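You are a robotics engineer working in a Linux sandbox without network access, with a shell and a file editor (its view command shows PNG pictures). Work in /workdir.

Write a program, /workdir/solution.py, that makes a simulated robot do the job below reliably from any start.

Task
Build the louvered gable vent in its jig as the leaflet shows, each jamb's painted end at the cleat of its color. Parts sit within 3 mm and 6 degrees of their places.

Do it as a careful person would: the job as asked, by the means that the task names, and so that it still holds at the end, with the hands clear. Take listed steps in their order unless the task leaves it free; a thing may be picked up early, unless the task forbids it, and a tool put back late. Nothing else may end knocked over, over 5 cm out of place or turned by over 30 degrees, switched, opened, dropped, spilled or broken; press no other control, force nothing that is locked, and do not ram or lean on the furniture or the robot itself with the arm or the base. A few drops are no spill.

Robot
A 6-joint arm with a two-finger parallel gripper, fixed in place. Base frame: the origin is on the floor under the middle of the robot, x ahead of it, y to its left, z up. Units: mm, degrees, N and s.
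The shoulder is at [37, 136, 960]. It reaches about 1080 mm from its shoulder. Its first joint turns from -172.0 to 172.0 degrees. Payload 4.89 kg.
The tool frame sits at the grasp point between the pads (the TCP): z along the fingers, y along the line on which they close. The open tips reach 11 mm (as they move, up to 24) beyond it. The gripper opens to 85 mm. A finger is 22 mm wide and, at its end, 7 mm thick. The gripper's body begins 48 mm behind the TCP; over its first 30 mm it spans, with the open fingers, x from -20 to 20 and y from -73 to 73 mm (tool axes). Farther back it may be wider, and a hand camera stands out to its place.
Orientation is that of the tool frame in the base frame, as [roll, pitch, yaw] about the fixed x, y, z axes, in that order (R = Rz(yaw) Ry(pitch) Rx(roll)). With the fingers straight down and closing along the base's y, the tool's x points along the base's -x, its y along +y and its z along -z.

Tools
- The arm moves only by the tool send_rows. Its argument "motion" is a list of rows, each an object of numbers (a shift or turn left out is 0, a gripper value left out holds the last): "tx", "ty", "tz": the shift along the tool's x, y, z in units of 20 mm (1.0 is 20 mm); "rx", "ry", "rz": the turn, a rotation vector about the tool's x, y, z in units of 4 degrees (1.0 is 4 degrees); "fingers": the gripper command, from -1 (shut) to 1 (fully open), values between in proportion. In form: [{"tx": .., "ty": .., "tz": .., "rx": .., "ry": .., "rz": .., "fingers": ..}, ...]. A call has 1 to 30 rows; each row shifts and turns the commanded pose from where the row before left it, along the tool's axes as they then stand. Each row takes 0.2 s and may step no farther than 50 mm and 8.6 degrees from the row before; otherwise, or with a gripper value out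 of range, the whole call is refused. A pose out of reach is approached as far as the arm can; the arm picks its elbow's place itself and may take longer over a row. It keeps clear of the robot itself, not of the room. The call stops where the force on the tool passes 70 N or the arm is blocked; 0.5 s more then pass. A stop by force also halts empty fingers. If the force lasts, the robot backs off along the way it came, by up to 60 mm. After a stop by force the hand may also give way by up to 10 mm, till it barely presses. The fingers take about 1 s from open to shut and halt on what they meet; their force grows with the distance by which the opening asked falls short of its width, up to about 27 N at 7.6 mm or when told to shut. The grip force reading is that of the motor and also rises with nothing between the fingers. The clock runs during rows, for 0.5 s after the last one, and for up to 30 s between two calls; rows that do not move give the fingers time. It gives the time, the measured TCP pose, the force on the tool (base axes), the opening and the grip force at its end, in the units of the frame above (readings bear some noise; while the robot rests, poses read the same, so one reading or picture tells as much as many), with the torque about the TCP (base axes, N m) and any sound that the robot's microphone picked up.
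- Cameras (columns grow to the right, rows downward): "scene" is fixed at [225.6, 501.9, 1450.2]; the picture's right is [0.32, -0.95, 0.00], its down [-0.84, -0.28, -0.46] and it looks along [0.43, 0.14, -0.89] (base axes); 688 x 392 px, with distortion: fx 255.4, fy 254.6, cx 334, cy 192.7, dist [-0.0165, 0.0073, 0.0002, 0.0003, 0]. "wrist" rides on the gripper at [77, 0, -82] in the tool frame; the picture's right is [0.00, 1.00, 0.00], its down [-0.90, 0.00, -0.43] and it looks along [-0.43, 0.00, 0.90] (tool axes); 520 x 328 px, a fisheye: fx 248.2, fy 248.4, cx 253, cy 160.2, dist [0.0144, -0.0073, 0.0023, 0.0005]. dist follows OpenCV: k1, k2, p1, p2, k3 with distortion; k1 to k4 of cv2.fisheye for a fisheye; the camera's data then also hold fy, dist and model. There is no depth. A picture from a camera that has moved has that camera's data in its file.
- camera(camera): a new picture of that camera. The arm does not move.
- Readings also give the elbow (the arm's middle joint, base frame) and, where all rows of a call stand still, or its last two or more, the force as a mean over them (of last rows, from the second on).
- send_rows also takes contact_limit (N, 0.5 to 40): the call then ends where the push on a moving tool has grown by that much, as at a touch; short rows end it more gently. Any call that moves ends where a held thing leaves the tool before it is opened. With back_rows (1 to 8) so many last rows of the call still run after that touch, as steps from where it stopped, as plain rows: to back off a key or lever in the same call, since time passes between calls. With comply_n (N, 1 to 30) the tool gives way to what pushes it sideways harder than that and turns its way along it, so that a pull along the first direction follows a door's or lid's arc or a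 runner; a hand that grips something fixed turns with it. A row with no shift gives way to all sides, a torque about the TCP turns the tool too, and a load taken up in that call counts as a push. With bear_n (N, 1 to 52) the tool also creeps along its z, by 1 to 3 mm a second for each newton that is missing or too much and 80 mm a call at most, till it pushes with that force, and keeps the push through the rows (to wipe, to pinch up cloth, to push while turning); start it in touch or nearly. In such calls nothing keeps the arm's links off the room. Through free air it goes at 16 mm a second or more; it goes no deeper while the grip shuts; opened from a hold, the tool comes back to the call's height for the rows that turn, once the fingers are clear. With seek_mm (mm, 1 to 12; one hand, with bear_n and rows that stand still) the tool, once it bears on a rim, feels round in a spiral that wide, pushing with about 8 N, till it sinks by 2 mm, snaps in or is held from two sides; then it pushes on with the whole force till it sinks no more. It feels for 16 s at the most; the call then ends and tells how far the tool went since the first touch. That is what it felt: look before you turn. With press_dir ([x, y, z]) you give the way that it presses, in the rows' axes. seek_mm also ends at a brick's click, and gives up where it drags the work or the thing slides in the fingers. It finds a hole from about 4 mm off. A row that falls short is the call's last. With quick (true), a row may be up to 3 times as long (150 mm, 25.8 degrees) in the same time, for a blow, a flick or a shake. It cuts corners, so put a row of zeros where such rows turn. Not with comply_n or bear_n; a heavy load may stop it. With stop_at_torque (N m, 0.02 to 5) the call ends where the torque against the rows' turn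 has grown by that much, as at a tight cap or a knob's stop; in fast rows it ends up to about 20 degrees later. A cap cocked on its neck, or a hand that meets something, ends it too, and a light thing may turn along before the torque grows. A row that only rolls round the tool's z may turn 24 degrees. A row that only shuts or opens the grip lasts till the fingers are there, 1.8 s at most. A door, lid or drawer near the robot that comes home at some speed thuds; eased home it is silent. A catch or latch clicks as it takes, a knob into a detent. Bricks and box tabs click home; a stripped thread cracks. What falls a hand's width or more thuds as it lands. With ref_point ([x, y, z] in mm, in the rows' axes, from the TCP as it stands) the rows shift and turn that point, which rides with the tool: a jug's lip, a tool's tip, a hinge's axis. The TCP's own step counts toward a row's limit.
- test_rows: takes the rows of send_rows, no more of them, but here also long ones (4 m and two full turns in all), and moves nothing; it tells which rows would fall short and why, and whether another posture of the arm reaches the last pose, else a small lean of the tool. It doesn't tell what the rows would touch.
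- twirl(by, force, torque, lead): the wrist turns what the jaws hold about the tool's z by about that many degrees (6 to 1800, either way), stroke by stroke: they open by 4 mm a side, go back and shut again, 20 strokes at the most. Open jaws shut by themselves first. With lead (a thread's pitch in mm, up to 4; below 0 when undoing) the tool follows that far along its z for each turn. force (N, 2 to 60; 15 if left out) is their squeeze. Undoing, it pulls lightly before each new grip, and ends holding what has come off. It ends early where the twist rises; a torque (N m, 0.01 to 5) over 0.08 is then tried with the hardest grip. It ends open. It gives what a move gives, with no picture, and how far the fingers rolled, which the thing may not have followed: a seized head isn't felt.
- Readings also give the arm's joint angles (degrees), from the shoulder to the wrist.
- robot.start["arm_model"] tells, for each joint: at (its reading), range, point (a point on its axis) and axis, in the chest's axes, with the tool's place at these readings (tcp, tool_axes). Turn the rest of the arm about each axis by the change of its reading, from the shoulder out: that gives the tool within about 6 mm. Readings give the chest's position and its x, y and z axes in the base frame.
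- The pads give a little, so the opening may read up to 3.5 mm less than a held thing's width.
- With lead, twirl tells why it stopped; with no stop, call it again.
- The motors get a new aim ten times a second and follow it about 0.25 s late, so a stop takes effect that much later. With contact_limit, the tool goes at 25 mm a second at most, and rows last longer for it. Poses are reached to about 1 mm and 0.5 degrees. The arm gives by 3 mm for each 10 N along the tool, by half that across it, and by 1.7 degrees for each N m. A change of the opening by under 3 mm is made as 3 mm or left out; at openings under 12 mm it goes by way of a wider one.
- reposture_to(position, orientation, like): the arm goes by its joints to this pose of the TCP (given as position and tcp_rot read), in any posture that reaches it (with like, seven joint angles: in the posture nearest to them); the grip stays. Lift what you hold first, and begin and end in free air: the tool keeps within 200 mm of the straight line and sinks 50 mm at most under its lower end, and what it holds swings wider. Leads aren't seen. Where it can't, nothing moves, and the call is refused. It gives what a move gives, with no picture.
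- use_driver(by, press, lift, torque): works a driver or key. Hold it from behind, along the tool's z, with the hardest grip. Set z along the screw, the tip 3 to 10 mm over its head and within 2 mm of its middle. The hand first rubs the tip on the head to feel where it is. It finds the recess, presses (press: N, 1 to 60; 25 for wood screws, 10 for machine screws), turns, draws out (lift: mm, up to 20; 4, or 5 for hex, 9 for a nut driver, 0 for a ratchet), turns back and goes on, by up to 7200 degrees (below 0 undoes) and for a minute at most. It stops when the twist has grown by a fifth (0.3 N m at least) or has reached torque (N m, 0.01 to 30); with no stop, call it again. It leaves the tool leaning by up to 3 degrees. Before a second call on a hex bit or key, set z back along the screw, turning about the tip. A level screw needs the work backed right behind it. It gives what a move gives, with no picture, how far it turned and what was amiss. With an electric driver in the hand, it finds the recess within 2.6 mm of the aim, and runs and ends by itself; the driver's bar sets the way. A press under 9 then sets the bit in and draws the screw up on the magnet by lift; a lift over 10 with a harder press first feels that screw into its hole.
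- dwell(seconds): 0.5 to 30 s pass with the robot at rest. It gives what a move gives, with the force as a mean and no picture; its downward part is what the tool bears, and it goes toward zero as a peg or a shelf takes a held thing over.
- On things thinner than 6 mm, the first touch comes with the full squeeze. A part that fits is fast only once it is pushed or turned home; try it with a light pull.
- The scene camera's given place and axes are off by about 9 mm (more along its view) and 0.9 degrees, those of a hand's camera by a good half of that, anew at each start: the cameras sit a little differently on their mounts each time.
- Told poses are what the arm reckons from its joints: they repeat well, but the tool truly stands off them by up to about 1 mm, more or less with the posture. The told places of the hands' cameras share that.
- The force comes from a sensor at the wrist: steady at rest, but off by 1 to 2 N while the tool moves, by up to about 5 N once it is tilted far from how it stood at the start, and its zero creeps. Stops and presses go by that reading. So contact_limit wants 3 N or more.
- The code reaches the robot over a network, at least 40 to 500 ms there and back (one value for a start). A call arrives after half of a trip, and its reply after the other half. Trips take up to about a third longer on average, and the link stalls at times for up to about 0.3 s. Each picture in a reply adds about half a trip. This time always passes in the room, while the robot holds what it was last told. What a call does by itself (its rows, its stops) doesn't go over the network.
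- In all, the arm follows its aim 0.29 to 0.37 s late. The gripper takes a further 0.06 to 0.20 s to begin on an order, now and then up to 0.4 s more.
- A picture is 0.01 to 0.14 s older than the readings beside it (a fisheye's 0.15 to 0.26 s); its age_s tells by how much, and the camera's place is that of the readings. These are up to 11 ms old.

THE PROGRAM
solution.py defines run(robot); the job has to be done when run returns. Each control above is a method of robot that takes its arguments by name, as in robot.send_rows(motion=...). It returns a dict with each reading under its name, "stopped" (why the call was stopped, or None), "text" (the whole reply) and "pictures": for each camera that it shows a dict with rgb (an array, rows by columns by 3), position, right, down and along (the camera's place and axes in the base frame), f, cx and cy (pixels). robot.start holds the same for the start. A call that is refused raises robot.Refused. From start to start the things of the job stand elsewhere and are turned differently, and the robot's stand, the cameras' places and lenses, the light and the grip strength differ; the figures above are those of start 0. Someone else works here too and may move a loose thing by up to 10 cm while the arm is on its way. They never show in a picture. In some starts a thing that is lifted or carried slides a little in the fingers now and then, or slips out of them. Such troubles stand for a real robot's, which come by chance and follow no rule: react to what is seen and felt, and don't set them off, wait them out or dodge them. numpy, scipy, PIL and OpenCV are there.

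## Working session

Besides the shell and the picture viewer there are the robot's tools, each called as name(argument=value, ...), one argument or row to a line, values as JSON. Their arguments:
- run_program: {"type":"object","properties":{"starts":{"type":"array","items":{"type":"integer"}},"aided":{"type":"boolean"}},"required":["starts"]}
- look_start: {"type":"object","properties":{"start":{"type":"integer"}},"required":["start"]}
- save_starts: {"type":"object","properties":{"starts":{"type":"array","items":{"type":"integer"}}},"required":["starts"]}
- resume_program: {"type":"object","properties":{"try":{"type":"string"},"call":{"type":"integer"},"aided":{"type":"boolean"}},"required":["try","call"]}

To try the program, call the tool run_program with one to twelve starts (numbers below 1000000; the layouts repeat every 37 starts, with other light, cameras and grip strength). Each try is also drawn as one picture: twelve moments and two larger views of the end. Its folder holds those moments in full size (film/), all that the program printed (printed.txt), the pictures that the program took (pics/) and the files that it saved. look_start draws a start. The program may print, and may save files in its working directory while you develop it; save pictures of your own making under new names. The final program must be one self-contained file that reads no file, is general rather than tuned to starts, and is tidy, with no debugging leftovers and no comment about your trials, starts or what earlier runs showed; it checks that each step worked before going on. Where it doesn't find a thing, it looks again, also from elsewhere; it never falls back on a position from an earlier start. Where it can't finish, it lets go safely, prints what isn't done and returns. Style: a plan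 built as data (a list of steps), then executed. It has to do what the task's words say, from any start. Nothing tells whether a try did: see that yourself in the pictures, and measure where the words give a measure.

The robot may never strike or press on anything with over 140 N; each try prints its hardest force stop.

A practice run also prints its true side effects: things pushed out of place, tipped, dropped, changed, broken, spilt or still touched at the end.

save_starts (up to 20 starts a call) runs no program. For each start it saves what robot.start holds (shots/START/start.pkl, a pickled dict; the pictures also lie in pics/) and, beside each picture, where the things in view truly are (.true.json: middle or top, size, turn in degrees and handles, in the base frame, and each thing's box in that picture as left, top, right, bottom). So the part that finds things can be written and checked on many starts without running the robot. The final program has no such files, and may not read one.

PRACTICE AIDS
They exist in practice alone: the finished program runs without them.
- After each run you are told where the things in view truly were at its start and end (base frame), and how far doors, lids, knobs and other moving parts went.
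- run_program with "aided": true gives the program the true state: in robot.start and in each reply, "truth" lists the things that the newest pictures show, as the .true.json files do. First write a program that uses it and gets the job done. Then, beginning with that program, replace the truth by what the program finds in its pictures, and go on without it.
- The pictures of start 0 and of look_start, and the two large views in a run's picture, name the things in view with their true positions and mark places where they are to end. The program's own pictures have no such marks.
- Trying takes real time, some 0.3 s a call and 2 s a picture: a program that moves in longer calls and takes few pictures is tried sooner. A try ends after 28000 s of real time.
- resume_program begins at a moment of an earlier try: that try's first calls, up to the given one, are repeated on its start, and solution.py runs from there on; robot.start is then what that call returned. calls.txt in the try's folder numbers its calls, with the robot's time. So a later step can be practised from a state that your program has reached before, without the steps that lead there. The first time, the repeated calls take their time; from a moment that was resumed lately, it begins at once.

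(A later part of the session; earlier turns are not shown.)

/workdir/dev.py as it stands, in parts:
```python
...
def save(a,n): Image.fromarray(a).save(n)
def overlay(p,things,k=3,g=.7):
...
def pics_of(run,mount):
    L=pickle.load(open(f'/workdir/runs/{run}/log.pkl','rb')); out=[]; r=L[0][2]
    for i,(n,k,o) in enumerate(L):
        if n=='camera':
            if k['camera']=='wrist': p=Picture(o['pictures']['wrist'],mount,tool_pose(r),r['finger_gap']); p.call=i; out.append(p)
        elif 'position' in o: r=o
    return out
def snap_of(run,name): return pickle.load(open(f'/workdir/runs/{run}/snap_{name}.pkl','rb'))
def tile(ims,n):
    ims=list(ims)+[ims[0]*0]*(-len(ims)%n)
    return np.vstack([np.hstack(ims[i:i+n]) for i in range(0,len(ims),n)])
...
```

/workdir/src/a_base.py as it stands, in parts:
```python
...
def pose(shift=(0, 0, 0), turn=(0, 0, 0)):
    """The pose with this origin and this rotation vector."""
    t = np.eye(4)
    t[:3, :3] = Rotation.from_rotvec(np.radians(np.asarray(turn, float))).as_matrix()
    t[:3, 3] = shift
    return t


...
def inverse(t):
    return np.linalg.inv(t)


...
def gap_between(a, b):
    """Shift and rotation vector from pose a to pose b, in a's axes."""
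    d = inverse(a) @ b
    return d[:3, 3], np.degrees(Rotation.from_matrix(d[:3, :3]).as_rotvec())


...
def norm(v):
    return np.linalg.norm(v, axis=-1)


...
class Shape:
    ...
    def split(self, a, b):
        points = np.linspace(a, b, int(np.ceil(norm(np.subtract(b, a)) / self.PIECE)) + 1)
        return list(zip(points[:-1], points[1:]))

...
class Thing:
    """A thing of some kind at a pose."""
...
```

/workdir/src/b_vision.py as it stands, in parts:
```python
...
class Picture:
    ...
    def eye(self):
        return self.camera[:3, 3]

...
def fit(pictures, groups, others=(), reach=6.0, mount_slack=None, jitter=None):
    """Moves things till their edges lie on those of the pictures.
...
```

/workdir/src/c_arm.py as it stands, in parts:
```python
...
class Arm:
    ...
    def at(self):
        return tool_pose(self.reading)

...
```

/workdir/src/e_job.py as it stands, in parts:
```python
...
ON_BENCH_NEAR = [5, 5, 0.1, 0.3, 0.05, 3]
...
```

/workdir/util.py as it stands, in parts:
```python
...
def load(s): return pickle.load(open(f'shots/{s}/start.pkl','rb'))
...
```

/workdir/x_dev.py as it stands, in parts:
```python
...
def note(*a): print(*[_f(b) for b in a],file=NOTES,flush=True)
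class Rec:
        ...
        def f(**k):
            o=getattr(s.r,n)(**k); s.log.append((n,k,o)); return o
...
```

run_program(
  starts=[88,89,90,91,92,93,94,95,96,97],
  aided=true,
)

```text
start 88: the program ran to its end; ended at 449 s after 210 calls; force stops 0; side effects: none; picture: runs/019_start88/film.png
truly, at the start (base frame, mm): red tipped jamb middle [386.0, 606.0, 773.0], turned -45.0 degrees; blue tipped jamb middle [665.0, 546.0, 773.0], turned -128.0 degrees; louver slat middle [623.0, 153.0, 772.0], turned -49.0 degrees; louver slat middle [657.0, 183.0, 772.0], turned -49.0 degrees; louver slat middle [692.0, 214.0, 772.0], turned -49.0 degrees; louver slat middle [726.0, 244.0, 772.0], turned -49.0 degrees; thick frame rail middle [761.0, 275.0, 771.0], turned -49.0 degrees; thick frame rail middle [795.0, 305.0, 771.0], turned -49.0 degrees; face frame middle [259.0, 741.0, 747.0], turned -54.0 degrees
truly, at the end (base frame, mm): red tipped jamb middle [410.0, 562.0, 785.0], turned -46.0 degrees; blue tipped jamb middle [551.0, 416.0, 785.0], turned -46.0 degrees; louver slat middle [441.0, 451.0, 781.0], turned -46.0 degrees; louver slat middle [467.0, 476.0, 781.0], turned -46.0 degrees; louver slat middle [493.0, 501.0, 781.0], turned -46.0 degrees; louver slat middle [519.0, 525.0, 781.0], turned -46.0 degrees; thick frame rail middle [414.0, 425.0, 783.0], turned -46.0 degrees; thick frame rail middle [547.0, 552.0, 783.0], turned -46.0 degrees; face frame middle [481.0, 489.0, 815.0], turned -45.0 degrees; leaflet middle [718.0, 735.0, 873.0], turned -51.0 degrees
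done 9

start 89: the program ran to its end; ended at 481 s after 230 calls; force stops 0; side effects: none; picture: runs/019_start89/film.png
truly, at the start (base frame, mm): red tipped jamb middle [508.0, 599.0, 773.0], turned -58.0 degrees; blue tipped jamb middle [787.0, 554.0, 773.0], turned -142.0 degrees; louver slat middle [812.0, 119.0, 772.0], turned -26.0 degrees; louver slat middle [832.0, 160.0, 772.0], turned -26.0 degrees; louver slat middle [852.0, 202.0, 772.0], turned -26.0 degrees; louver slat middle [873.0, 243.0, 772.0], turned -26.0 degrees; thick frame rail middle [893.0, 285.0, 771.0], turned -26.0 degrees; thick frame rail middle [913.0, 326.0, 771.0], turned -26.0 degrees; face frame middle [424.0, 763.0, 747.0], turned -46.0 degrees; slat stand middle [862.0, 222.0, 751.0], turned -26.0 degrees
truly, at the end (base frame, mm): red tipped jamb middle [579.0, 578.0, 785.0], turned -50.0 degrees; blue tipped jamb middle [710.0, 423.0, 785.0], turned -50.0 degrees; louver slat middle [603.0, 465.0, 781.0], turned -50.0 degrees; louver slat middle [630.0, 489.0, 781.0], turned -50.0 degrees; louver slat middle [657.0, 512.0, 781.0], turned -50.0 degrees; louver slat middle [685.0, 535.0, 781.0], turned -50.0 degrees; thick frame rail middle [574.0, 441.0, 783.0], turned -50.0 degrees; thick frame rail middle [714.0, 561.0, 783.0], turned -50.0 degrees; face frame middle [644.0, 501.0, 816.0], turned -49.0 degrees; leaflet middle [906.0, 654.0, 873.0], turned -41.0 degrees
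done 9

start 90: the program ran to its end; ended at 645 s after 301 calls; force stops 0; side effects: none; picture: runs/019_start90/film.png
truly, at the start (base frame, mm): red tipped jamb middle [333.0, 777.0, 773.0], turned -39.0 degrees; blue tipped jamb middle [546.0, 493.0, 773.0], turned -45.0 degrees; louver slat middle [623.0, 371.0, 772.0], turned -42.0 degrees; louver slat middle [653.0, 406.0, 772.0], turned -42.0 degrees; louver slat middle [684.0, 440.0, 772.0], turned -42.0 degrees; louver slat middle [714.0, 475.0, 772.0], turned -42.0 degrees; thick frame rail middle [745.0, 509.0, 771.0], turned -42.0 degrees; thick frame rail middle [775.0, 543.0, 771.0], turned -42.0 degrees; face frame middle [169.0, 866.0, 747.0], turned -120.0 degrees; red test cap middle [853.0, 145.0, 752.0], turned -130.0 degrees; slat stand middle [699.0, 457.0, 751.0], turned -42.0 degrees
truly, at the end (base frame, mm): red tipped jamb middle [363.0, 734.0, 785.0], turned -40.0 degrees; blue tipped jamb middle [517.0, 603.0, 785.0], turned -40.0 degrees; louver slat middle [404.0, 627.0, 781.0], turned -40.0 degrees; louver slat middle [428.0, 654.0, 781.0], turned -40.0 degrees; louver slat middle [452.0, 681.0, 781.0], turned -40.0 degrees; louver slat middle [712.0, 477.0, 772.0], turned -42.0 degrees; thick frame rail middle [381.0, 598.0, 783.0], turned -41.0 degrees; thick frame rail middle [500.0, 739.0, 783.0], turned -40.0 degrees; face frame middle [169.0, 866.0, 747.0], turned -120.0 degrees; slat stand middle [699.0, 457.0, 751.0], turned -42.0 degrees; leaflet middle [670.0, 926.0, 873.0], turned -49.0 degrees; plaster guard middle [1002.0, 334.0, 768.0], turned -40.0 degrees
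the arm was stopped (stopped in row 4: the held thing left t #33
the arm was stopped (stopped in row 5: the held thing left t #217
no slat was found #245
no slat was found #273
done 7

start 91: the program ran to its end; ended at 535 s after 258 calls; force stops 0; side effects: none; picture: runs/019_start91/film.png
truly, at the start (base frame, mm): red tipped jamb middle [483.0, 537.0, 773.0], turned -47.0 degrees; blue tipped jamb middle [732.0, 305.0, 773.0], turned -43.0 degrees; louver slat middle [672.0, 68.0, 772.0], turned -65.0 degrees; louver slat middle [713.0, 88.0, 772.0], turned -65.0 degrees; louver slat middle [755.0, 107.0, 772.0], turned -65.0 degrees; louver slat middle [797.0, 126.0, 772.0], turned -65.0 degrees; thick frame rail middle [839.0, 146.0, 771.0], turned -65.0 degrees; thick frame rail middle [880.0, 165.0, 771.0], turned -65.0 degrees; face frame middle [356.0, 654.0, 747.0], turned -146.0 degrees; slat stand middle [776.0, 117.0, 751.0], turned -65.0 degrees
truly, at the end (base frame, mm): red tipped jamb middle [501.0, 465.0, 785.0], turned -50.0 degrees; blue tipped jamb middle [631.0, 310.0, 785.0], turned -50.0 degrees; louver slat middle [524.0, 353.0, 781.0], turned -50.0 degrees; louver slat middle [552.0, 375.0, 781.0], turned -50.0 degrees; louver slat middle [580.0, 398.0, 781.0], turned -50.0 degrees; louver slat middle [607.0, 422.0, 781.0], turned -50.0 degrees; thick frame rail middle [495.0, 328.0, 783.0], turned -50.0 degrees; thick frame rail middle [636.0, 446.0, 783.0], turned -50.0 degrees; face frame middle [566.0, 388.0, 815.0], turned 130.0 degrees; slat stand middle [776.0, 117.0, 751.0], turned -65.0 degrees; leaflet middle [797.0, 639.0, 873.0], turned -59.0 degrees
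the fingers did not close on the frame #206
done 9

start 92: the program ran to its end; ended at 529 s after 249 calls; force stops 0; side effects: none; picture: runs/019_start92/film.png
truly, at the start (base frame, mm): red tipped jamb middle [521.0, 653.0, 773.0], turned 134.0 degrees; blue tipped jamb middle [720.0, 654.0, 773.0], turned -113.0 degrees; louver slat middle [726.0, 190.0, 772.0], turned -33.0 degrees; louver slat middle [751.0, 229.0, 772.0], turned -33.0 degrees; louver slat middle [776.0, 268.0, 772.0], turned -33.0 degrees; louver slat middle [801.0, 306.0, 772.0], turned -33.0 degrees; thick frame rail middle [826.0, 345.0, 771.0], turned -33.0 degrees; thick frame rail middle [851.0, 383.0, 771.0], turned -33.0 degrees; face frame middle [409.0, 790.0, 747.0], turned 132.0 degrees
truly, at the end (base frame, mm): red tipped jamb middle [516.0, 594.0, 785.0], turned -46.0 degrees; blue tipped jamb middle [658.0, 449.0, 785.0], turned -46.0 degrees; louver slat middle [548.0, 483.0, 781.0], turned -46.0 degrees; louver slat middle [574.0, 508.0, 781.0], turned -46.0 degrees; louver slat middle [600.0, 534.0, 781.0], turned -46.0 degrees; louver slat middle [625.0, 559.0, 781.0], turned -46.0 degrees; thick frame rail middle [522.0, 457.0, 783.0], turned -46.0 degrees; thick frame rail middle [653.0, 586.0, 783.0], turned -46.0 degrees; face frame middle [587.0, 521.0, 815.0], turned 134.0 degrees; leaflet middle [841.0, 787.0, 873.0], turned -45.0 degrees; slat stand middle [789.0, 287.0, 751.0], turned -33.0 degrees
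the fingers did not close on the red jamb #30
done 9

start 93: the program ran to its end; ended at 509 s after 249 calls; force stops 0; side effects: none; picture: runs/019_start93/film.png
truly, at the start (base frame, mm): red tipped jamb middle [334.0, 464.0, 773.0], turned 47.0 degrees; blue tipped jamb middle [566.0, 386.0, 773.0], turned -51.0 degrees; louver slat middle [683.0, 205.0, 772.0], turned -29.0 degrees; louver slat middle [706.0, 246.0, 772.0], turned -29.0 degrees; louver slat middle [728.0, 286.0, 772.0], turned -29.0 degrees; louver slat middle [750.0, 326.0, 772.0], turned -29.0 degrees; thick frame rail middle [772.0, 366.0, 771.0], turned -29.0 degrees; thick frame rail middle [794.0, 407.0, 771.0], turned -29.0 degrees; face frame middle [310.0, 750.0, 747.0], turned -38.0 degrees
truly, at the end (base frame, mm): red tipped jamb middle [413.0, 602.0, 785.0], turned -44.0 degrees; blue tipped jamb middle [560.0, 462.0, 785.0], turned -44.0 degrees; louver slat middle [449.0, 492.0, 781.0], turned -44.0 degrees; louver slat middle [474.0, 518.0, 781.0], turned -44.0 degrees; louver slat middle [499.0, 545.0, 781.0], turned -44.0 degrees; louver slat middle [524.0, 570.0, 781.0], turned -44.0 degrees; thick frame rail middle [424.0, 465.0, 783.0], turned -44.0 degrees; thick frame rail middle [551.0, 598.0, 783.0], turned -44.0 degrees; face frame middle [486.0, 533.0, 815.0], turned -43.0 degrees; leaflet middle [738.0, 749.0, 873.0], turned -53.0 degrees
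the arm was stopped (stopped in row 5: the held thing left t #86
done 9

start 94: the program ran to its end; ended at 423 s after 212 calls; force stops 0; side effects: none; picture: runs/019_start94/film.png
truly, at the start (base frame, mm): red tipped jamb middle [378.0, 784.0, 773.0], turned -35.0 degrees; blue tipped jamb middle [527.0, 496.0, 773.0], turned 138.0 degrees; louver slat middle [624.0, 353.0, 772.0], turned -62.0 degrees; louver slat middle [665.0, 374.0, 772.0], turned -62.0 degrees; louver slat middle [705.0, 396.0, 772.0], turned -62.0 degrees; louver slat middle [746.0, 417.0, 772.0], turned -62.0 degrees; thick frame rail middle [605.0, 778.0, 765.0], turned -32.0 degrees; thick frame rail middle [838.0, 593.0, 765.0], turned 150.0 degrees; face frame middle [203.0, 869.0, 747.0], turned -42.0 degrees
truly, at the end (base frame, mm): red tipped jamb middle [382.0, 716.0, 785.0], turned -40.0 degrees; blue tipped jamb middle [538.0, 586.0, 785.0], turned -40.0 degrees; louver slat middle [425.0, 610.0, 781.0], turned -40.0 degrees; louver slat middle [448.0, 637.0, 781.0], turned -40.0 degrees; louver slat middle [472.0, 664.0, 781.0], turned -40.0 degrees; louver slat middle [494.0, 693.0, 781.0], turned -40.0 degrees; thick frame rail middle [402.0, 580.0, 783.0], turned -40.0 degrees; thick frame rail middle [519.0, 723.0, 783.0], turned 140.0 degrees; face frame middle [460.0, 651.0, 815.0], turned 140.0 degrees; leaflet middle [757.0, 864.0, 873.0], turned -44.0 degrees
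done 9

start 95: the program ran to its end; ended at 550 s after 252 calls; force stops 0; side effects: none; picture: runs/019_start95/film.png
truly, at the start (base frame, mm): red tipped jamb middle [332.0, 658.0, 773.0], turned -41.0 degrees; blue tipped jamb middle [600.0, 494.0, 773.0], turned -43.0 degrees; louver slat middle [669.0, 301.0, 772.0], turned -47.0 degrees; louver slat middle [703.0, 332.0, 772.0], turned -47.0 degrees; louver slat middle [736.0, 363.0, 772.0], turned -47.0 degrees; louver slat middle [770.0, 394.0, 772.0], turned -47.0 degrees; thick frame rail middle [804.0, 425.0, 771.0], turned -47.0 degrees; thick frame rail middle [849.0, 573.0, 765.0], turned -50.0 degrees; face frame middle [265.0, 834.0, 747.0], turned -37.0 degrees
truly, at the end (base frame, mm): red tipped jamb middle [415.0, 665.0, 785.0], turned -40.0 degrees; blue tipped jamb middle [569.0, 534.0, 785.0], turned -40.0 degrees; louver slat middle [456.0, 559.0, 781.0], turned -40.0 degrees; louver slat middle [480.0, 586.0, 781.0], turned -40.0 degrees; louver slat middle [503.0, 613.0, 781.0], turned -40.0 degrees; louver slat middle [527.0, 641.0, 781.0], turned -40.0 degrees; thick frame rail middle [433.0, 530.0, 783.0], turned -40.0 degrees; thick frame rail middle [551.0, 671.0, 783.0], turned -40.0 degrees; face frame middle [492.0, 600.0, 815.0], turned -40.0 degrees; leaflet middle [641.0, 927.0, 873.0], turned -37.0 degrees
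the arm was stopped (stopped in row 4: the held thing left t #156
done 9

start 96: the program ran to its end; ended at 404 s after 219 calls; force stops 0; side effects: none; picture: runs/019_start96/film.png
truly, at the start (base frame, mm): red tipped jamb middle [215.0, 675.0, 773.0], turned -33.0 degrees; blue tipped jamb middle [597.0, 671.0, 773.0], turned -128.0 degrees; louver slat middle [478.0, 351.0, 772.0], turned -43.0 degrees; louver slat middle [509.0, 385.0, 772.0], turned -43.0 degrees; louver slat middle [540.0, 418.0, 772.0], turned -43.0 degrees; louver slat middle [571.0, 452.0, 772.0], turned -43.0 degrees; thick frame rail middle [602.0, 486.0, 771.0], turned -43.0 degrees; thick frame rail middle [633.0, 520.0, 771.0], turned -43.0 degrees; face frame middle [120.0, 829.0, 747.0], turned -38.0 degrees
truly, at the end (base frame, mm): red tipped jamb middle [302.0, 686.0, 785.0], turned -38.0 degrees; blue tipped jamb middle [462.0, 558.0, 785.0], turned -38.0 degrees; louver slat middle [348.0, 580.0, 782.0], turned -39.0 degrees; louver slat middle [370.0, 608.0, 782.0], turned -39.0 degrees; louver slat middle [392.0, 637.0, 782.0], turned -39.0 degrees; louver slat middle [430.0, 683.0, 800.0], turned -55.0 degrees; thick frame rail middle [324.0, 550.0, 784.0], turned -39.0 degrees; thick frame rail middle [454.0, 729.0, 764.0], turned -69.0 degrees; face frame middle [384.0, 620.0, 832.0], turned -39.0 degrees; leaflet middle [556.0, 914.0, 873.0], turned -31.0 degrees; slat stand middle [555.0, 435.0, 751.0], turned -43.0 degrees
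done 9

start 97: the program ran to its end; ended at 402 s after 205 calls; force stops 0; side effects: none; picture: runs/019_start97/film.png
truly, at the start (base frame, mm): red tipped jamb middle [741.0, -300.0, 773.0], turned -131.0 degrees; blue tipped jamb middle [638.0, -532.0, 773.0], turned -63.0 degrees; louver slat middle [292.0, -494.0, 772.0], turned -147.0 degrees; louver slat middle [317.0, -533.0, 772.0], turned -147.0 degrees; louver slat middle [342.0, -571.0, 772.0], turned -147.0 degrees; louver slat middle [367.0, -610.0, 772.0], turned -147.0 degrees; thick frame rail middle [516.0, -763.0, 765.0], turned 61.0 degrees; thick frame rail middle [418.0, -687.0, 771.0], turned -147.0 degrees; face frame middle [811.0, -135.0, 747.0], turned -134.0 degrees
truly, at the end (base frame, mm): red tipped jamb middle [656.0, -288.0, 785.0], turned -134.0 degrees; blue tipped jamb middle [516.0, -434.0, 785.0], turned -134.0 degrees; louver slat middle [547.0, -323.0, 781.0], turned -134.0 degrees; louver slat middle [573.0, -348.0, 781.0], turned -134.0 degrees; louver slat middle [599.0, -373.0, 781.0], turned -134.0 degrees; louver slat middle [624.0, -398.0, 781.0], turned -134.0 degrees; thick frame rail middle [652.0, -425.0, 783.0], turned 46.0 degrees; thick frame rail middle [520.0, -297.0, 783.0], turned -134.0 degrees; face frame middle [586.0, -360.0, 815.0], turned -134.0 degrees; leaflet middle [848.0, -571.0, 873.0], turned -129.0 degrees
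done 9
```

```bash
cd /workdir; for s in 90 91 92 93 95; do echo == $s; grep -B2 -A2 -E "TROUBLE" runs/019_start$s/notes.txt | cut -c1-200 | sed 's/the commanded pose now lies.*got//'; done; echo == 96; sed 's/the commanded pose now lies.*got//' runs/019_start96/notes.txt | cut -c1-170; grep -h bearings runs/019*/notes.txt
```

```text
== 90
pick red jamb 4.00 0.84 63.0 (-0.03 -0.09 0.00) #27
   stop stopped in row 4: the held thing left the tool; the commanded pose is now the measured one (-0.30 0.10 -0.50) 0.00
TROUBLE the arm was stopped (stopped in row 4: the held thing left the tool; the commanded pose is now the measured one) #33 0.00
survey (frame rail blue jamb slat red jamb rail slat slat slat)
pick red jamb 4.00 0.83 62.4 (0.28 -0.05 -0.02) #63
--
pick slat 0.20 0.92 28.1 (0.42 -0.28 -0.00) #211
   stop stopped in row 5: the held thing left the tool; the commanded pose is now the measured one (0.40 -0.30 -0.30) 0.00
TROUBLE the arm was stopped (stopped in row 5: the held thing left the tool; the commanded pose is now the measured one) #217 0.00
survey (frame)
TROUBLE no slat was found #245 85.2
survey (frame)
TROUBLE no slat was found #273 85.2
survey (frame)
== 91
 placed (0.41 46.4) ((0.02 53.3 29.1) (-34.4 -0.04 0.18)) TRUE (1.35 -0.04 0.22) tilt 36 #201
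pick frame 0 0.97 138.7 (0.30 -0.69 0.10) #203
TROUBLE the fingers did not close on the frame #206 0.00
survey (frame)
pick frame 0 0.96 137.4 (0.22 -0.26 -0.09) #238
== 92
bearings 1.61 0.32 (0.74 0.96 0.94 0.90 0.90 0.92 0.88 0.88 0.88 0.79) ((5.21 1.47 3.12) (-0.06 -0.39 -0.51)) (586.2 521.3 752.2) (838.6 786.4)
pick red jamb 31.0 0.90 75.1 (0.04 0.45 0.05) #27
TROUBLE the fingers did not close on the red jamb #30 19.6
survey (frame slat rail red jamb slat slat slat rail blue jamb)
pick red jamb 4.00 0.94 57.6 (0.16 0.43 0.04) #60
== 93
pick rail 0.20 0.79 35.6 (0.09 -0.44 -0.01) #80
   stop stopped in row 5: the held thing left the tool; the commanded pose is now the measured one (-0.40 -0.40 0.00) 0.00
TROUBLE the arm was stopped (stopped in row 5: the held thing left the tool; the commanded pose is now the measured one) #86 0.00
survey (frame slat slat slat slat rail)
pick rail 0.20 0.79 35.6 (0.27 -0.92 0.00) #116
== 95
pick slat 0.20 0.93 37.6 (0.01 -0.12 -0.01) #150
   stop stopped in row 4: the held thing left the tool; the commanded pose is now the measured one (1.00 -1.00 -0.70) 0.00
TROUBLE the arm was stopped (stopped in row 4: the held thing left the tool; the commanded pose is now the measured one) #156 0.00
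survey (frame slat slat)
pick slat 0.20 0.84 54.4 (-0.92 0.59 -0.01) #188
== 96
bearings 1.72 0.40 (0.74 0.95 0.92 0.88 0.88 0.92 0.88 0.86 0.82 0.76) ((-5.72 -3.09 -4.58) (0.60 0.40 -0.59)) (381.6 623.1 752.1) (556.5 910.8)
pick red jamb 4.00 0.80 56.8 (0.40 0.17 0.03) #27
 check (0.55 32.8) ((0.63 0.32 0.02) (-0.02 0.01 -0.15)) jig 0.81 (-0.17 0.45 0.60) TRUE (-1.36 -0.94 -4.12) tilt 4 #34
   stop stopped in row 8: the force on the tool changed by as much as was asked;  (-0.70 -0.30 -0.80) 18.0
  down ((0.36 0.05 7.74) (0.35 0.31 8.94)) (-0.36 -0.67 -0.80) (0.08 -0.04 -0.05)
 placed (0.83 58.4) ((-101.1 0.26 28.0) (-0.01 -0.01 89.9)) TRUE (-1.01 -0.98 -0.45) tilt 0 #44
pick blue jamb 4.00 0.90 60.9 (0.08 -0.72 0.04) #46
 check (0.67 43.1) ((0.01 -0.48 0.03) (0.06 -0.02 -0.06)) jig 0.76 (0.17 -1.03 0.02) TRUE (-0.14 0.35 0.24) tilt 1 #54
  down ((0.37 -0.11 -0.46) (0.37 -0.67 -0.66)) (-0.83 -0.40 3.00) (-0.03 -0.05 0.00)
 placed (0.88 62.7) ((101.3 0.23 28.0) (-0.00 0.00 89.9)) TRUE (-0.21 0.02 -0.24) tilt 0 #68
pick rail 0.20 0.98 34.3 (-0.51 -0.34 -0.03) #70
 check (0.87 16.4) ((0.11 -0.55 -0.01) (0.03 0.00 -0.01)) jig 0.77 (0.17 0.70 0.24) TRUE (0.19 1.24 0.13) tilt 1 #77
 placed (0.92 35.5) ((-0.39 -92.0 31.0) (-0.13 -0.03 -0.02)) TRUE (0.06 -0.69 -0.42) tilt 0 #87
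pick rail 0.20 0.75 34.1 (-0.63 -0.12 -0.00) #89
 check (0.49 18.4) ((1.87 -0.43 0.00) (0.02 0.00 -0.02)) jig 0.72 (-1.20 0.28 0.51) TRUE (2.36 0.93 -21.7) tilt 3 #96
  level ((0.55 0.08 3.58) (0.55 -0.04 3.18)) (-0.06 -1.70 6.30) (0.06 -0.06 -0.05)
  mid ((0.67 0.07 2.76) (0.67 0.29 3.07)) (-0.61 -0.99 6.50) (0.09 -0.04 -0.01)
   stop stopped in row 3: the force on the tool changed by as much as was asked;  (-0.30 0.00 0.10) 14.9
  down ((0.75 -0.00 49.0) (0.75 0.22 48.9)) (-0.24 -0.18 0.10) (0.00 0.01 -0.03)
 placed (0.45 34.8) ((0.53 92.2 31.0) (-0.01 0.07 -0.12)) TRUE (-9.97 -0.67 25.4) tilt 16 #112
pick slat 0.20 0.94 28.4 (-0.60 -0.99 -0.00) #114
 check (0.79 14.5) ((0.93 -0.08 0.00) (-0.01 -0.00 -0.14)) jig 0.74 (-0.04 0.18 0.54) TRUE (0.29 0.54 0.46) tilt 0 #121
 placed (0.77 47.2) ((0.36 -54.5 29.8) (-35.1 0.03 0.05)) TRUE (0.83 -0.24 -2.11) tilt 36 #132
pick slat 0.20 0.85 28.3 (-0.98 -0.62 -0.00) #134
 check (0.84 15.4) ((0.90 -0.33 0.01) (0.07 -0.00 0.03)) jig 0.76 (0.16 -0.24 -0.09) TRUE (-0.33 0.34 0.01) tilt 0 #141
  lean 22 ((-0.61 -0.63 -0.40) (-0.61 -0.66 -0.01)) (-0.98 0.11 2.30) (0.15 -0.14 -0.00)
 placed (0.81 44.6) ((-0.13 -18.7 29.6) (-35.0 -0.12 0.19)) TRUE (0.64 0.19 -1.48) tilt 36 #158
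pick slat 0.20 0.98 28.9 (-0.76 -0.23 0.00) #160
 check (0.84 14.4) ((0.91 -0.16 0.00) (0.04 -0.00 0.09)) jig 0.57 (0.03 -0.13 -0.02) TRUE (-0.04 1.28 0.45) tilt 0 #167
 placed (0.76 47.4) ((0.06 17.1 29.6) (-34.8 -0.12 0.15)) TRUE (0.04 -0.06 -1.89) tilt 36 #178
pick slat 0.20 0.87 28.5 (-0.19 -0.32 -0.00) #180
 check (0.67 16.2) ((-1.61 -0.15 -0.00) (-0.05 0.00 -0.08)) jig 0.52 (0.61 -0.34 -0.37) TRUE (1.74 -0.09 0.28) tilt 0 #187
  level ((-0.70 -0.17 1.09) (-0.70 -0.17 1.73)) (-0.33 -1.05 2.99) (0.01 -0.07 -0.00)
  mid ((-0.75 0.26 -0.31) (-0.75 -0.09 0.33)) (-0.79 -1.91 1.69) (-0.01 0.00 -0.01)
  lean 20 ((0.22 3.31 8.24) (0.22 4.00 9.35)) (-1.43 -7.82 22.7) (0.19 0.08 0.03)
 placed (0.28 46.3) ((0.51 53.7 29.4) (-34.6 -0.05 0.31)) TRUE (-1.91 -2.86 26.1) tilt 41 #198
pick frame 0 0.99 170.2 (0.19 0.32 -0.00) #200
 check (0.56 58.0) ((0.73 -1.14 -2.68) (-3.27 0.14 0.47)) jig 0.00 (1.82 -0.64 0.26) TRUE (-0.30 0.84 -2.11) tilt 7 #207
   stop stopped in row 4: the force on the tool changed by as much as was asked;  (-0.40 0.20 1.50) 31.9
  9 ((0.06 0.14 7.20) (0.06 0.30 6.65)) (-0.44 -0.10 1.50) (0.03 0.07 0.01)
 placed (0.48 144.5) ((1.18 0.03 63.5) (-0.11 0.60 -179.8)) TRUE (-1.32 0.52 14.1) tilt 8 #219
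bearings 1.89 0.35 (0.82 0.97 0.88 0.89 0.88 0.93 0.88 0.92 0.84 0.82) ((-7.37 2.23 4.08) (0.01 0.13 -0.02)) (480.5 488.7 752.1) (720.6 741.0)
bearings 1.52 0.31 (0.78 0.92 0.90 0.86 0.87 0.86 0.85 0.85 0.87 0.80) ((0.78 -0.81 -6.30) (0.29 -0.27 0.02)) (643.4 500.9 752.3) (903.1 655.3)
bearings 1.71 0.36 (0.63 0.90 0.80 0.85 0.85 0.78 0.81 0.77 0.77 0.69) ((5.48 -0.17 -9.63) (0.07 -0.31 0.04)) (440.8 669.1 752.2) (675.2 923.9)
bearings 1.57 0.30 (0.66 0.89 0.86 0.87 0.87 0.84 0.86 0.82 0.81 0.76) ((-0.33 3.35 -6.21) (0.14 0.06 -0.52)) (564.7 387.5 751.8) (798.5 638.1)
bearings 1.61 0.32 (0.74 0.96 0.94 0.90 0.90 0.92 0.88 0.88 0.88 0.79) ((5.21 1.47 3.12) (-0.06 -0.39 -0.51)) (586.2 521.3 752.2) (838.6 786.4)
bearings 1.56 0.34 (0.64 0.90 0.85 0.82 0.83 0.80 0.81 0.71 0.75 0.69) ((-0.56 -0.91 -1.84) (-0.17 0.57 0.43)) (487.9 532.3 752.5) (736.3 750.2)
bearings 1.63 0.35 (0.81 0.96 0.94 0.92 0.91 0.90 0.87 0.89 0.84 0.82) ((2.52 -1.81 10.5) (-0.48 -0.15 0.13)) (460.2 651.3 752.1) (761.1 869.4)
bearings 1.55 0.34 (0.72 0.94 0.78 0.86 0.87 0.82 0.81 0.82 0.81 0.82) ((5.22 5.02 5.99) (0.51 0.02 0.03)) (492.1 600.4 752.3) (643.3 926.8)
bearings 1.72 0.40 (0.74 0.95 0.92 0.88 0.88 0.92 0.88 0.86 0.82 0.76) ((-5.72 -3.09 -4.58) (0.60 0.40 -0.59)) (381.6 623.1 752.1) (556.5 910.8)
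bearings 1.65 0.37 (0.76 0.95 0.89 0.85 0.92 0.85 0.85 0.86 0.82 0.85) ((2.59 -2.12 2.47) (-0.15 0.02 -0.14)) (585.3 -361.5 752.2) (847.6 -571.7)
```

View /workdir/runs/019_start96/film.png

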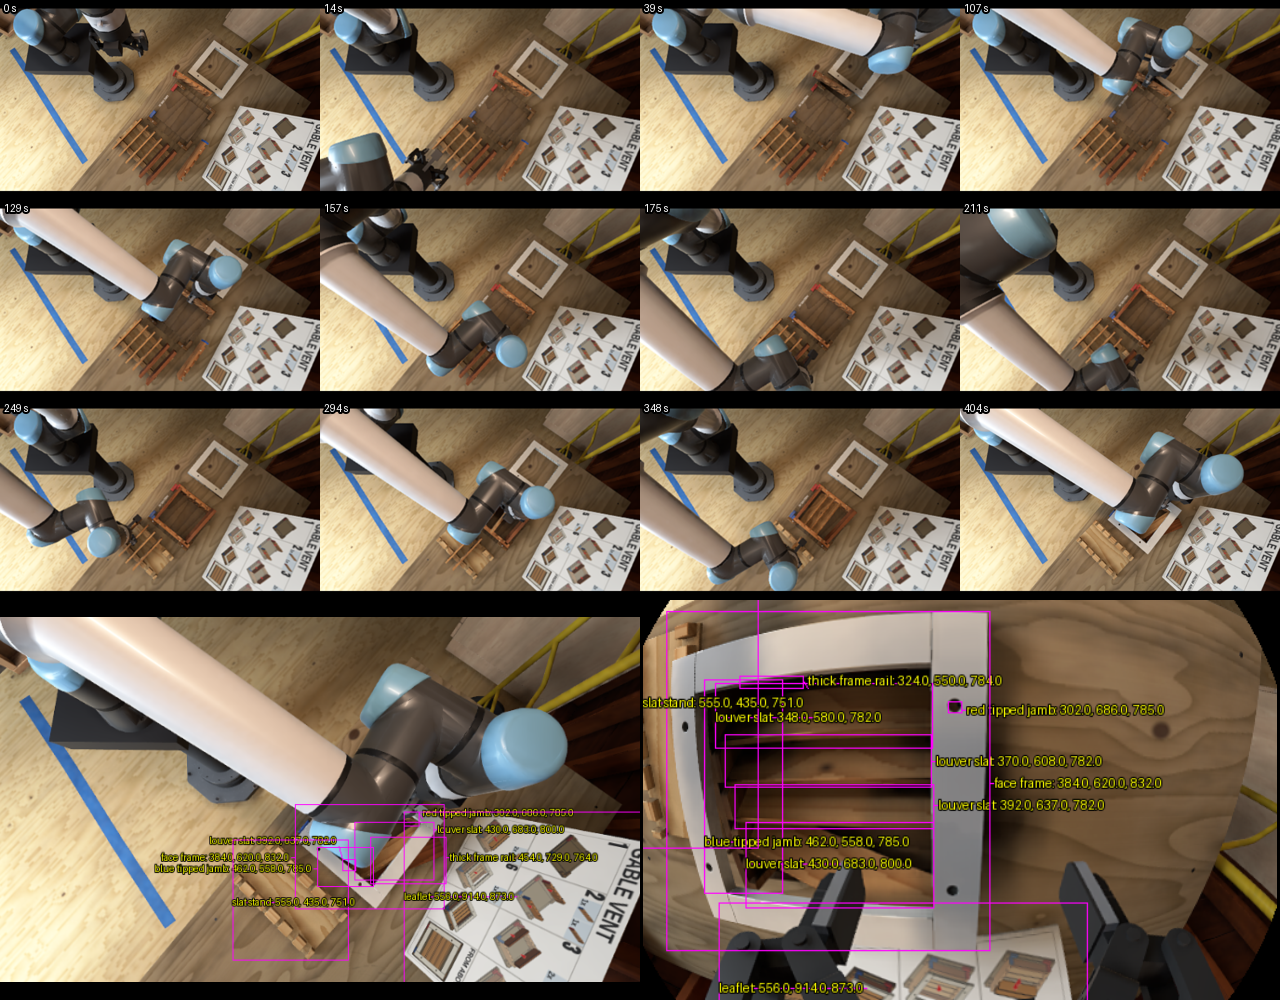

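```bash
cd /workdir && cat > t13.py <<'E'
from dev import *
ims=[]
for run,calls in (('019_start96',(94,96,112)),('019_start90',(215,218,240))):
    P=pics_of(run,np.eye(4))
    for c in calls:
        p=min(P,key=lambda p:abs(p.call-c)); print(p.call); ims.append(overlay(p,[],k=1))
L=pickle.load(open('runs/019_start96/log.pkl','rb'))
for i in range(89,112):
    n,k,o=L[i]
    tr=[t for t in (o.get('truth') or []) if 'rail' in t['name']]
    print(i,n,len(k.get('motion',[])),o.get('position'),o.get('force'),o.get('finger_gap'),[(t['centre'],t['tilt']) for t in tr] if n=='camera' else '')
L=pickle.load(open('runs/019_start90/log.pkl','rb'))
print([t for _,_,o in L[218:240] for t in o.get('truth',[]) if 'louver' in t['name'] and t['centre'][0]>650][-1])
save(tile(ims,3),'v/a.png')
E
python t13.py
```

```text
93
96
112
215
218
239
89 camera 0 None None None [([324.0, 551.0, 783.0], 0), ([633.0, 520.0, 771.0], 0)]
90 send_rows 4 [618.6, 533.9, 830.9] [-0.3, -0.3, 0.4] 28.8 
91 send_rows 9 [618.8, 533.9, 795.6] [-0.4, 0.0, 0.4] 28.8 
92 send_rows 2 [618.8, 533.9, 795.7] [-0.5, 0.0, 0.6] 15.1 
93 camera 0 None None None [([324.0, 551.0, 783.0], 0), ([633.0, 520.0, 771.0], 0)]
94 send_rows 6 [618.7, 533.9, 825.4] [-0.3, -0.2, -1.3] 14.9 
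95 send_rows 15 [422.7, 708.5, 874.6] [-0.2, -0.8, 2.4] 14.9 
96 camera 0 None None None [([324.0, 551.0, 783.0], 0), ([435.0, 698.0, 828.0], 3)]
97 send_rows 4 [422.6, 707.4, 864.8] [0.1, 0.1, 1.2] 15.1 
98 send_rows 1 [423.2, 708.0, 869.9] [-1.0, -0.7, -1.2] 15.1 
99 send_rows 3 [423.4, 708.1, 865.1] [-0.6, -0.2, -0.3] 15.1 
100 send_rows 1 [423.4, 708.1, 870.3] [-0.7, 0.1, -1.0] 14.9 
101 send_rows 3 [423.6, 708.4, 865.0] [-0.5, -0.4, -0.5] 14.9 
102 send_rows 1 [423.1, 708.0, 870.6] [-1.2, -0.7, -1.5] 15.1 
103 send_rows 3 [423.3, 708.0, 865.7] [-0.2, 0.2, -0.4] 15.1 
104 send_rows 5 [423.3, 707.9, 858.9] [-0.3, -0.4, 1.1] 14.9 
105 send_rows 4 [419.8, 710.1, 858.7] [1.1, -0.5, 1.3] 14.9 
106 send_rows 4 [420.7, 710.1, 858.2] [-1.1, -1.3, 6.3] 14.9 
107 send_rows 2 [422.1, 708.7, 857.8] [-1.1, -0.4, 6.5] 14.9 
108 send_rows 13 [422.1, 708.9, 856.8] [-0.3, 0.0, 0.1] 14.9 
109 send_rows 2 [422.1, 708.9, 857.1] [-0.5, 0.0, 0.4] 27.1 
110 send_rows 5 [422.2, 708.0, 902.9] [-0.5, 0.1, -0.5] 27.1 
111 send_rows 5 [422.2, 708.1, 927.1] [-0.5, -0.3, -0.4] 85.2 
{'name': 'louver slat', 'centre': [712.0, 477.0, 772.0], 'size': [201.0, 8.0, 52.0], 'yaw': -42.0, 'tilt': 0, 'foot_top_z': [746.0, 798.0]}
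```

View /workdir/v/a.png

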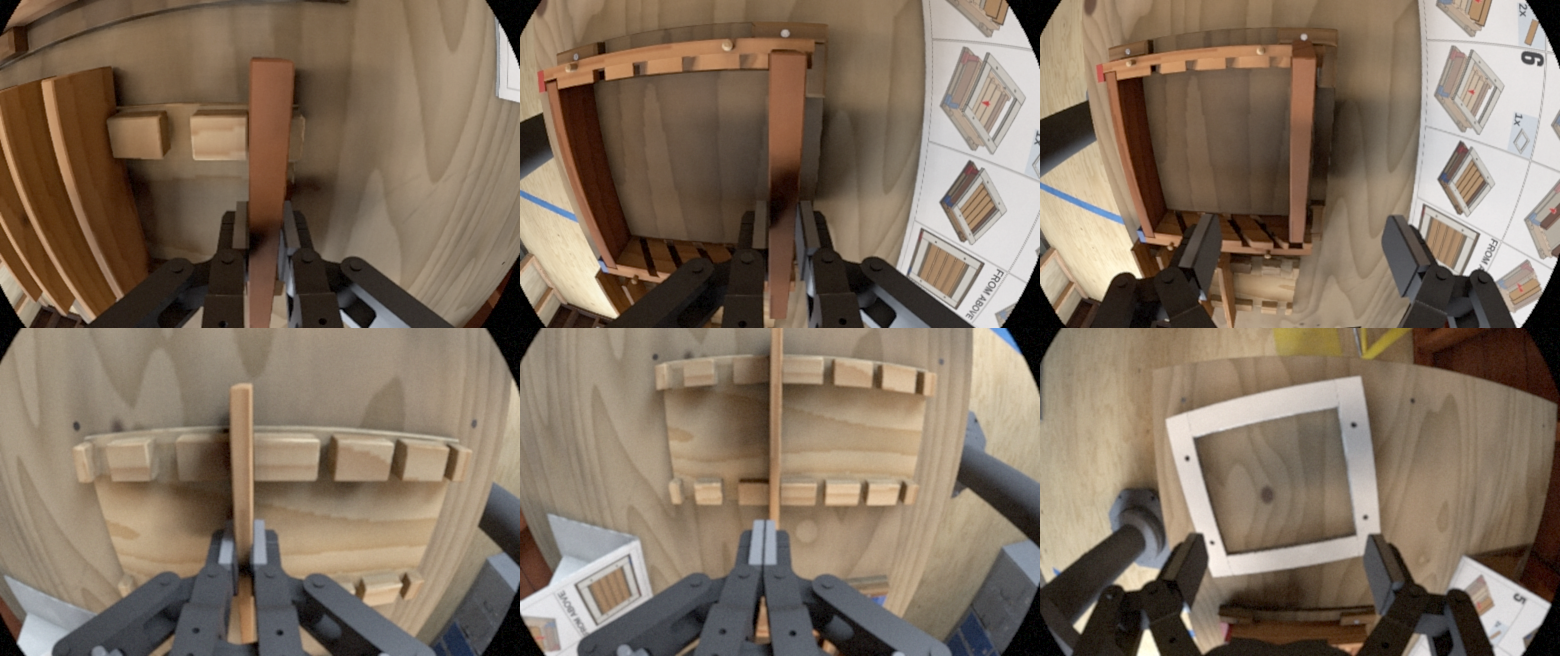

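```bash
cd /workdir && cat > inhand.py <<'E'
from dev import *
def cases(run):
    L=pickle.load(open(f'runs/{run}/log.pkl','rb')); N=open(f'runs/{run}/notes.txt').read().splitlines()
    sn=sorted(int(f.split('snap_')[1][:-4]) for f in glob.glob(f'runs/{run}/snap_*.pkl'))
    mount=snap_of(run,sn[0])['arm']['mount']; P={p.call:p for p in pics_of(run,mount)}
    for l in N:
        if l.startswith('pick'): kind=l.split(' ')[1]+(' jamb' if 'jamb' in l else ''); c0=int(l.split('#')[1]); cost=float(l.split()[2+('jamb' in l)])
        if l.startswith(' check'):
            c=int(l.split('#')[1]); ref=min(k for k in P if k>c0)
            d=snap_of(run,max(s for s in sn if s<c0)); T=[Thing(*t[1:]) for t in d['loose']]
            th=min((t for t in T if t.kind==kind),key=lambda t:norm(t.at[:3,3]-P[ref].tool[:3,3]))
            fit([P[c0]],[([th],ON_BENCH_NEAR)],T)
            hold=inverse(P[ref].tool)@th.at
            if kind!='frame': hold[1,3]=0; hold[:3,:3]=(pose(turn=0*X))[:3,:3]@np.linalg.svd(hold[:3,:3]*[[1,0,1],[0,1,0],[1,0,1]])[0]@np.linalg.svd(hold[:3,:3]*[[1,0,1],[0,1,0],[1,0,1]])[2]
            yield kind,cost,P[ref],P[c],hold,l.split('TRUE')[1]
if __name__=='__main__':
    for run in [r.split('/')[1] for r in sorted(glob.glob('runs/019*'))][:7]+['019_start96']:
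        for kind,cost,a,b,hold,tr in cases(run):
            if kind!=sys.argv[1]: continue
            o=[]
            for p in (a,b):
                t=Thing(kind,p.tool@hold)
                for r in (8,4): f=fit([p],[([t],[5,.5,6,.1,4,.3])],(),r)[t]
                g=gap_between(p.tool@hold,t.at); o.append(np.r_[f[0],g[0][[0,2]],g[1][1]])
            note(run[-2:],int(cost),o[0],o[1],(o[1]-o[0])[1:],tr)
E
python inhand.py rail; python inhand.py slat | head -24
```

```text
88 0 (0.92 -0.54 1.50 1.91) (0.78 0.84 2.66 0.62) (1.38 1.15 -1.29)  (-0.00 1.06 0.32) tilt 0 #65
88 0 (0.94 -0.76 -0.77 2.00) (1.00 -0.51 0.82 2.61) (0.25 1.59 0.61)  (-0.02 0.11 0.73) tilt 0 #84
89 0 (0.87 -0.67 -2.12 -0.50) (0.78 -0.86 0.43 -1.29) (-0.19 2.54 -0.80)  (2.56 0.93 -2.92) tilt 3 #66
89 0 (0.89 -0.02 -4.40 1.51) (0.71 -0.51 -2.37 0.38) (-0.48 2.04 -1.12)  (0.79 0.37 0.41) tilt 0 #85
90 0 (0.83 -1.03 1.90 1.89) (0.82 -0.45 1.07 2.06) (0.58 -0.83 0.17)  (0.40 0.74 -0.07) tilt 0 #109
90 0 (0.96 -0.64 -6.05 1.63) (0.80 1.26 0.12 -0.18) (1.90 6.17 -1.81)  (-0.01 0.93 -0.14) tilt 0 #130
91 0 (0.78 2.15 -3.43 -2.70) (0.91 2.74 -3.63 -3.85) (0.59 -0.19 -1.15)  (-0.19 0.07 0.61) tilt 1 #66
91 0 (0.86 1.62 -2.59 -1.33) (0.84 0.46 0.41 1.51) (-1.16 3.00 2.84)  (-1.16 -0.45 0.51) tilt 0 #95
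92 0 (0.95 -0.96 2.26 3.13) (0.78 0.07 1.13 0.02) (1.03 -1.12 -3.10)  (0.95 1.04 -0.30) tilt 1 #104
92 0 (0.93 -0.74 -4.35 2.35) (0.92 -0.15 0.47 -0.39) (0.59 4.82 -2.75)  (-2.02 0.43 0.08) tilt 0 #125
93 0 (0.93 -2.06 3.91 3.49) (0.76 0.08 -5.05 -4.02) (2.14 -8.96 -7.50)  (0.81 -0.98 -4.06) tilt 3 #66
93 0 (0.78 -2.10 -2.94 3.88) (0.86 0.23 -1.59 -1.72) (2.33 1.35 -5.60)  (-1.15 0.59 -0.55) tilt 0 #123
94 24 (0.93 -0.64 1.58 0.12) (0.80 0.20 -0.13 -1.29) (0.84 -1.71 -1.40)  (0.22 0.44 0.53) tilt 0 #78
94 28 (1.00 0.13 -9.69 -2.89) (0.95 -0.12 -1.59 -3.99) (-0.25 8.10 -1.09)  (0.97 0.97 -0.66) tilt 0 #101
96 0 (0.86 0.35 0.98 -0.16) (0.95 0.35 -0.05 1.45) (-0.00 -1.02 1.61)  (0.19 1.24 0.13) tilt 1 #77
96 0 (0.86 0.39 -0.91 0.37) (0.89 1.92 -20.3 0.22) (1.53 -19.4 -0.15)  (2.36 0.93 -21.7) tilt 3 #96
88 0 (0.92 0.26 -4.81 1.07) (0.74 -0.64 -0.72 2.25) (-0.90 4.09 1.18)  (0.92 0.54 0.25) tilt 0 #103
88 0 (0.80 -0.06 -2.91 0.83) (0.76 3.10 -3.30 -2.20) (3.16 -0.39 -3.03)  (-1.09 0.01 0.22) tilt 0 #127
88 0 (0.88 -0.11 -0.26 1.70) (0.83 0.41 4.28 3.32) (0.52 4.54 1.62)  (-1.67 0.51 0.33) tilt 0 #151
88 0 (0.93 -0.06 -2.32 0.69) (0.83 0.71 -1.67 1.19) (0.77 0.64 0.50)  (-0.09 0.47 0.42) tilt 0 #171
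89 0 (0.93 -0.91 -0.31 4.54) (0.88 0.72 2.80 0.67) (1.63 3.11 -3.88)  (0.56 0.50 0.21) tilt 0 #105
89 0 (1.00 -0.27 -4.78 1.59) (0.92 0.12 2.54 0.47) (0.39 7.33 -1.12)  (0.44 0.90 0.66) tilt 0 #129
89 0 (1.00 0.38 -5.20 1.33) (0.86 0.83 2.85 0.50) (0.45 8.04 -0.83)  (0.31 1.44 0.82) tilt 0 #159
89 0 (0.87 -0.83 0.28 4.78) (0.99 0.87 1.95 0.26) (1.70 1.67 -4.52)  (1.16 0.94 0.06) tilt 0 #189
90 0 (0.98 -1.08 -3.20 -0.04) (0.92 -0.44 0.34 0.04) (0.65 3.54 0.08)  (-0.40 0.20 -0.38) tilt 0 #151
90 0 (0.84 -1.58 -4.14 -1.25) (0.94 -1.13 1.06 -1.09) (0.45 5.20 0.16)  (-0.19 0.29 -0.02) tilt 0 #177
90 0 (0.95 -0.10 -1.24 1.04) (0.86 0.12 -1.17 1.89) (0.22 0.08 0.85)  (-0.38 0.24 -0.01) tilt 0 #198
91 0 (0.72 -1.55 -3.85 3.45) (0.88 -0.09 -2.92 1.86) (1.46 0.93 -1.59)  (0.28 -0.42 -4.90) tilt 5 #118
91 0 (0.76 0.29 -3.87 -1.77) (0.77 -0.63 -1.29 2.50) (-0.92 2.58 4.27)  (-0.50 -0.43 0.32) tilt 0 #138
91 0 (0.92 0.49 -5.23 -0.87) (0.82 -0.10 1.01 1.25) (-0.58 6.24 2.12)  (-0.96 -0.79 0.59) tilt 0 #168
91 0 (0.92 0.67 -3.58 -1.30) (0.75 -0.30 1.57 1.70) (-0.97 5.15 3.00)  (-0.88 -0.48 0.95) tilt 0 #188
92 0 (0.96 -0.52 -5.30 2.46) (0.77 -0.34 -0.35 0.55) (0.18 4.95 -1.91)  (0.88 0.67 -0.16) tilt 0 #154
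92 0 (0.93 0.40 -6.82 0.79) (0.93 -0.11 -0.62 0.14) (-0.51 6.20 -0.65)  (0.23 1.45 -0.07) tilt 0 #176
92 0 (0.91 0.56 -7.41 0.14) (0.88 -0.44 0.59 0.60) (-1.00 8.00 0.45)  (0.11 0.73 0.10) tilt 0 #196
92 0 (0.92 -1.23 -3.01 3.03) (0.82 0.61 -1.36 -2.82) (1.84 1.65 -5.86)  (1.38 0.71 -5.76) tilt 5 #216
93 0 (1.00 -1.29 -1.79 2.17) (0.79 1.67 2.80 -1.11) (2.96 4.58 -3.28)  (-2.14 0.09 -5.64) tilt 4 #142
93 0 (1.00 -1.24 -1.58 2.27) (0.88 -0.51 3.02 -0.18) (0.74 4.60 -2.45)  (-1.14 0.14 -1.08) tilt 0 #162
93 0 (1.00 -1.91 -0.36 2.90) (0.74 -0.45 3.12 0.11) (1.46 3.48 -2.79)  (-0.86 -0.42 -0.76) tilt 0 #182
93 0 (1.00 -1.47 -0.15 2.62) (0.89 -0.55 1.55 -1.18) (0.91 1.70 -3.80)  (-0.95 -0.32 -0.36) tilt 0 #206
94 0 (0.86 -0.24 0.08 0.16) (0.93 1.69 -3.11 2.87) (1.93 -3.19 2.72)  (-1.71 -0.04 -0.44) tilt 0 #121Traceback (most recent call last):
  File "/workdir/inhand.py", line 25, in <module>
    note(run[-2:],int(cost),o[0],o[1],(o[1]-o[0])[1:],tr)
    ~~~~^^^^^^^^^^^^^^^^^^^^^^^^^^^^^^^^^^^^^^^^^^^^^^^^^
  File "<string>", line 8, in note
BrokenPipeError: [Errno 32] Broken pipe
Exception ignored on flushing sys.stdout:
BrokenPipeError: [Errno 32] Broken pipe
```

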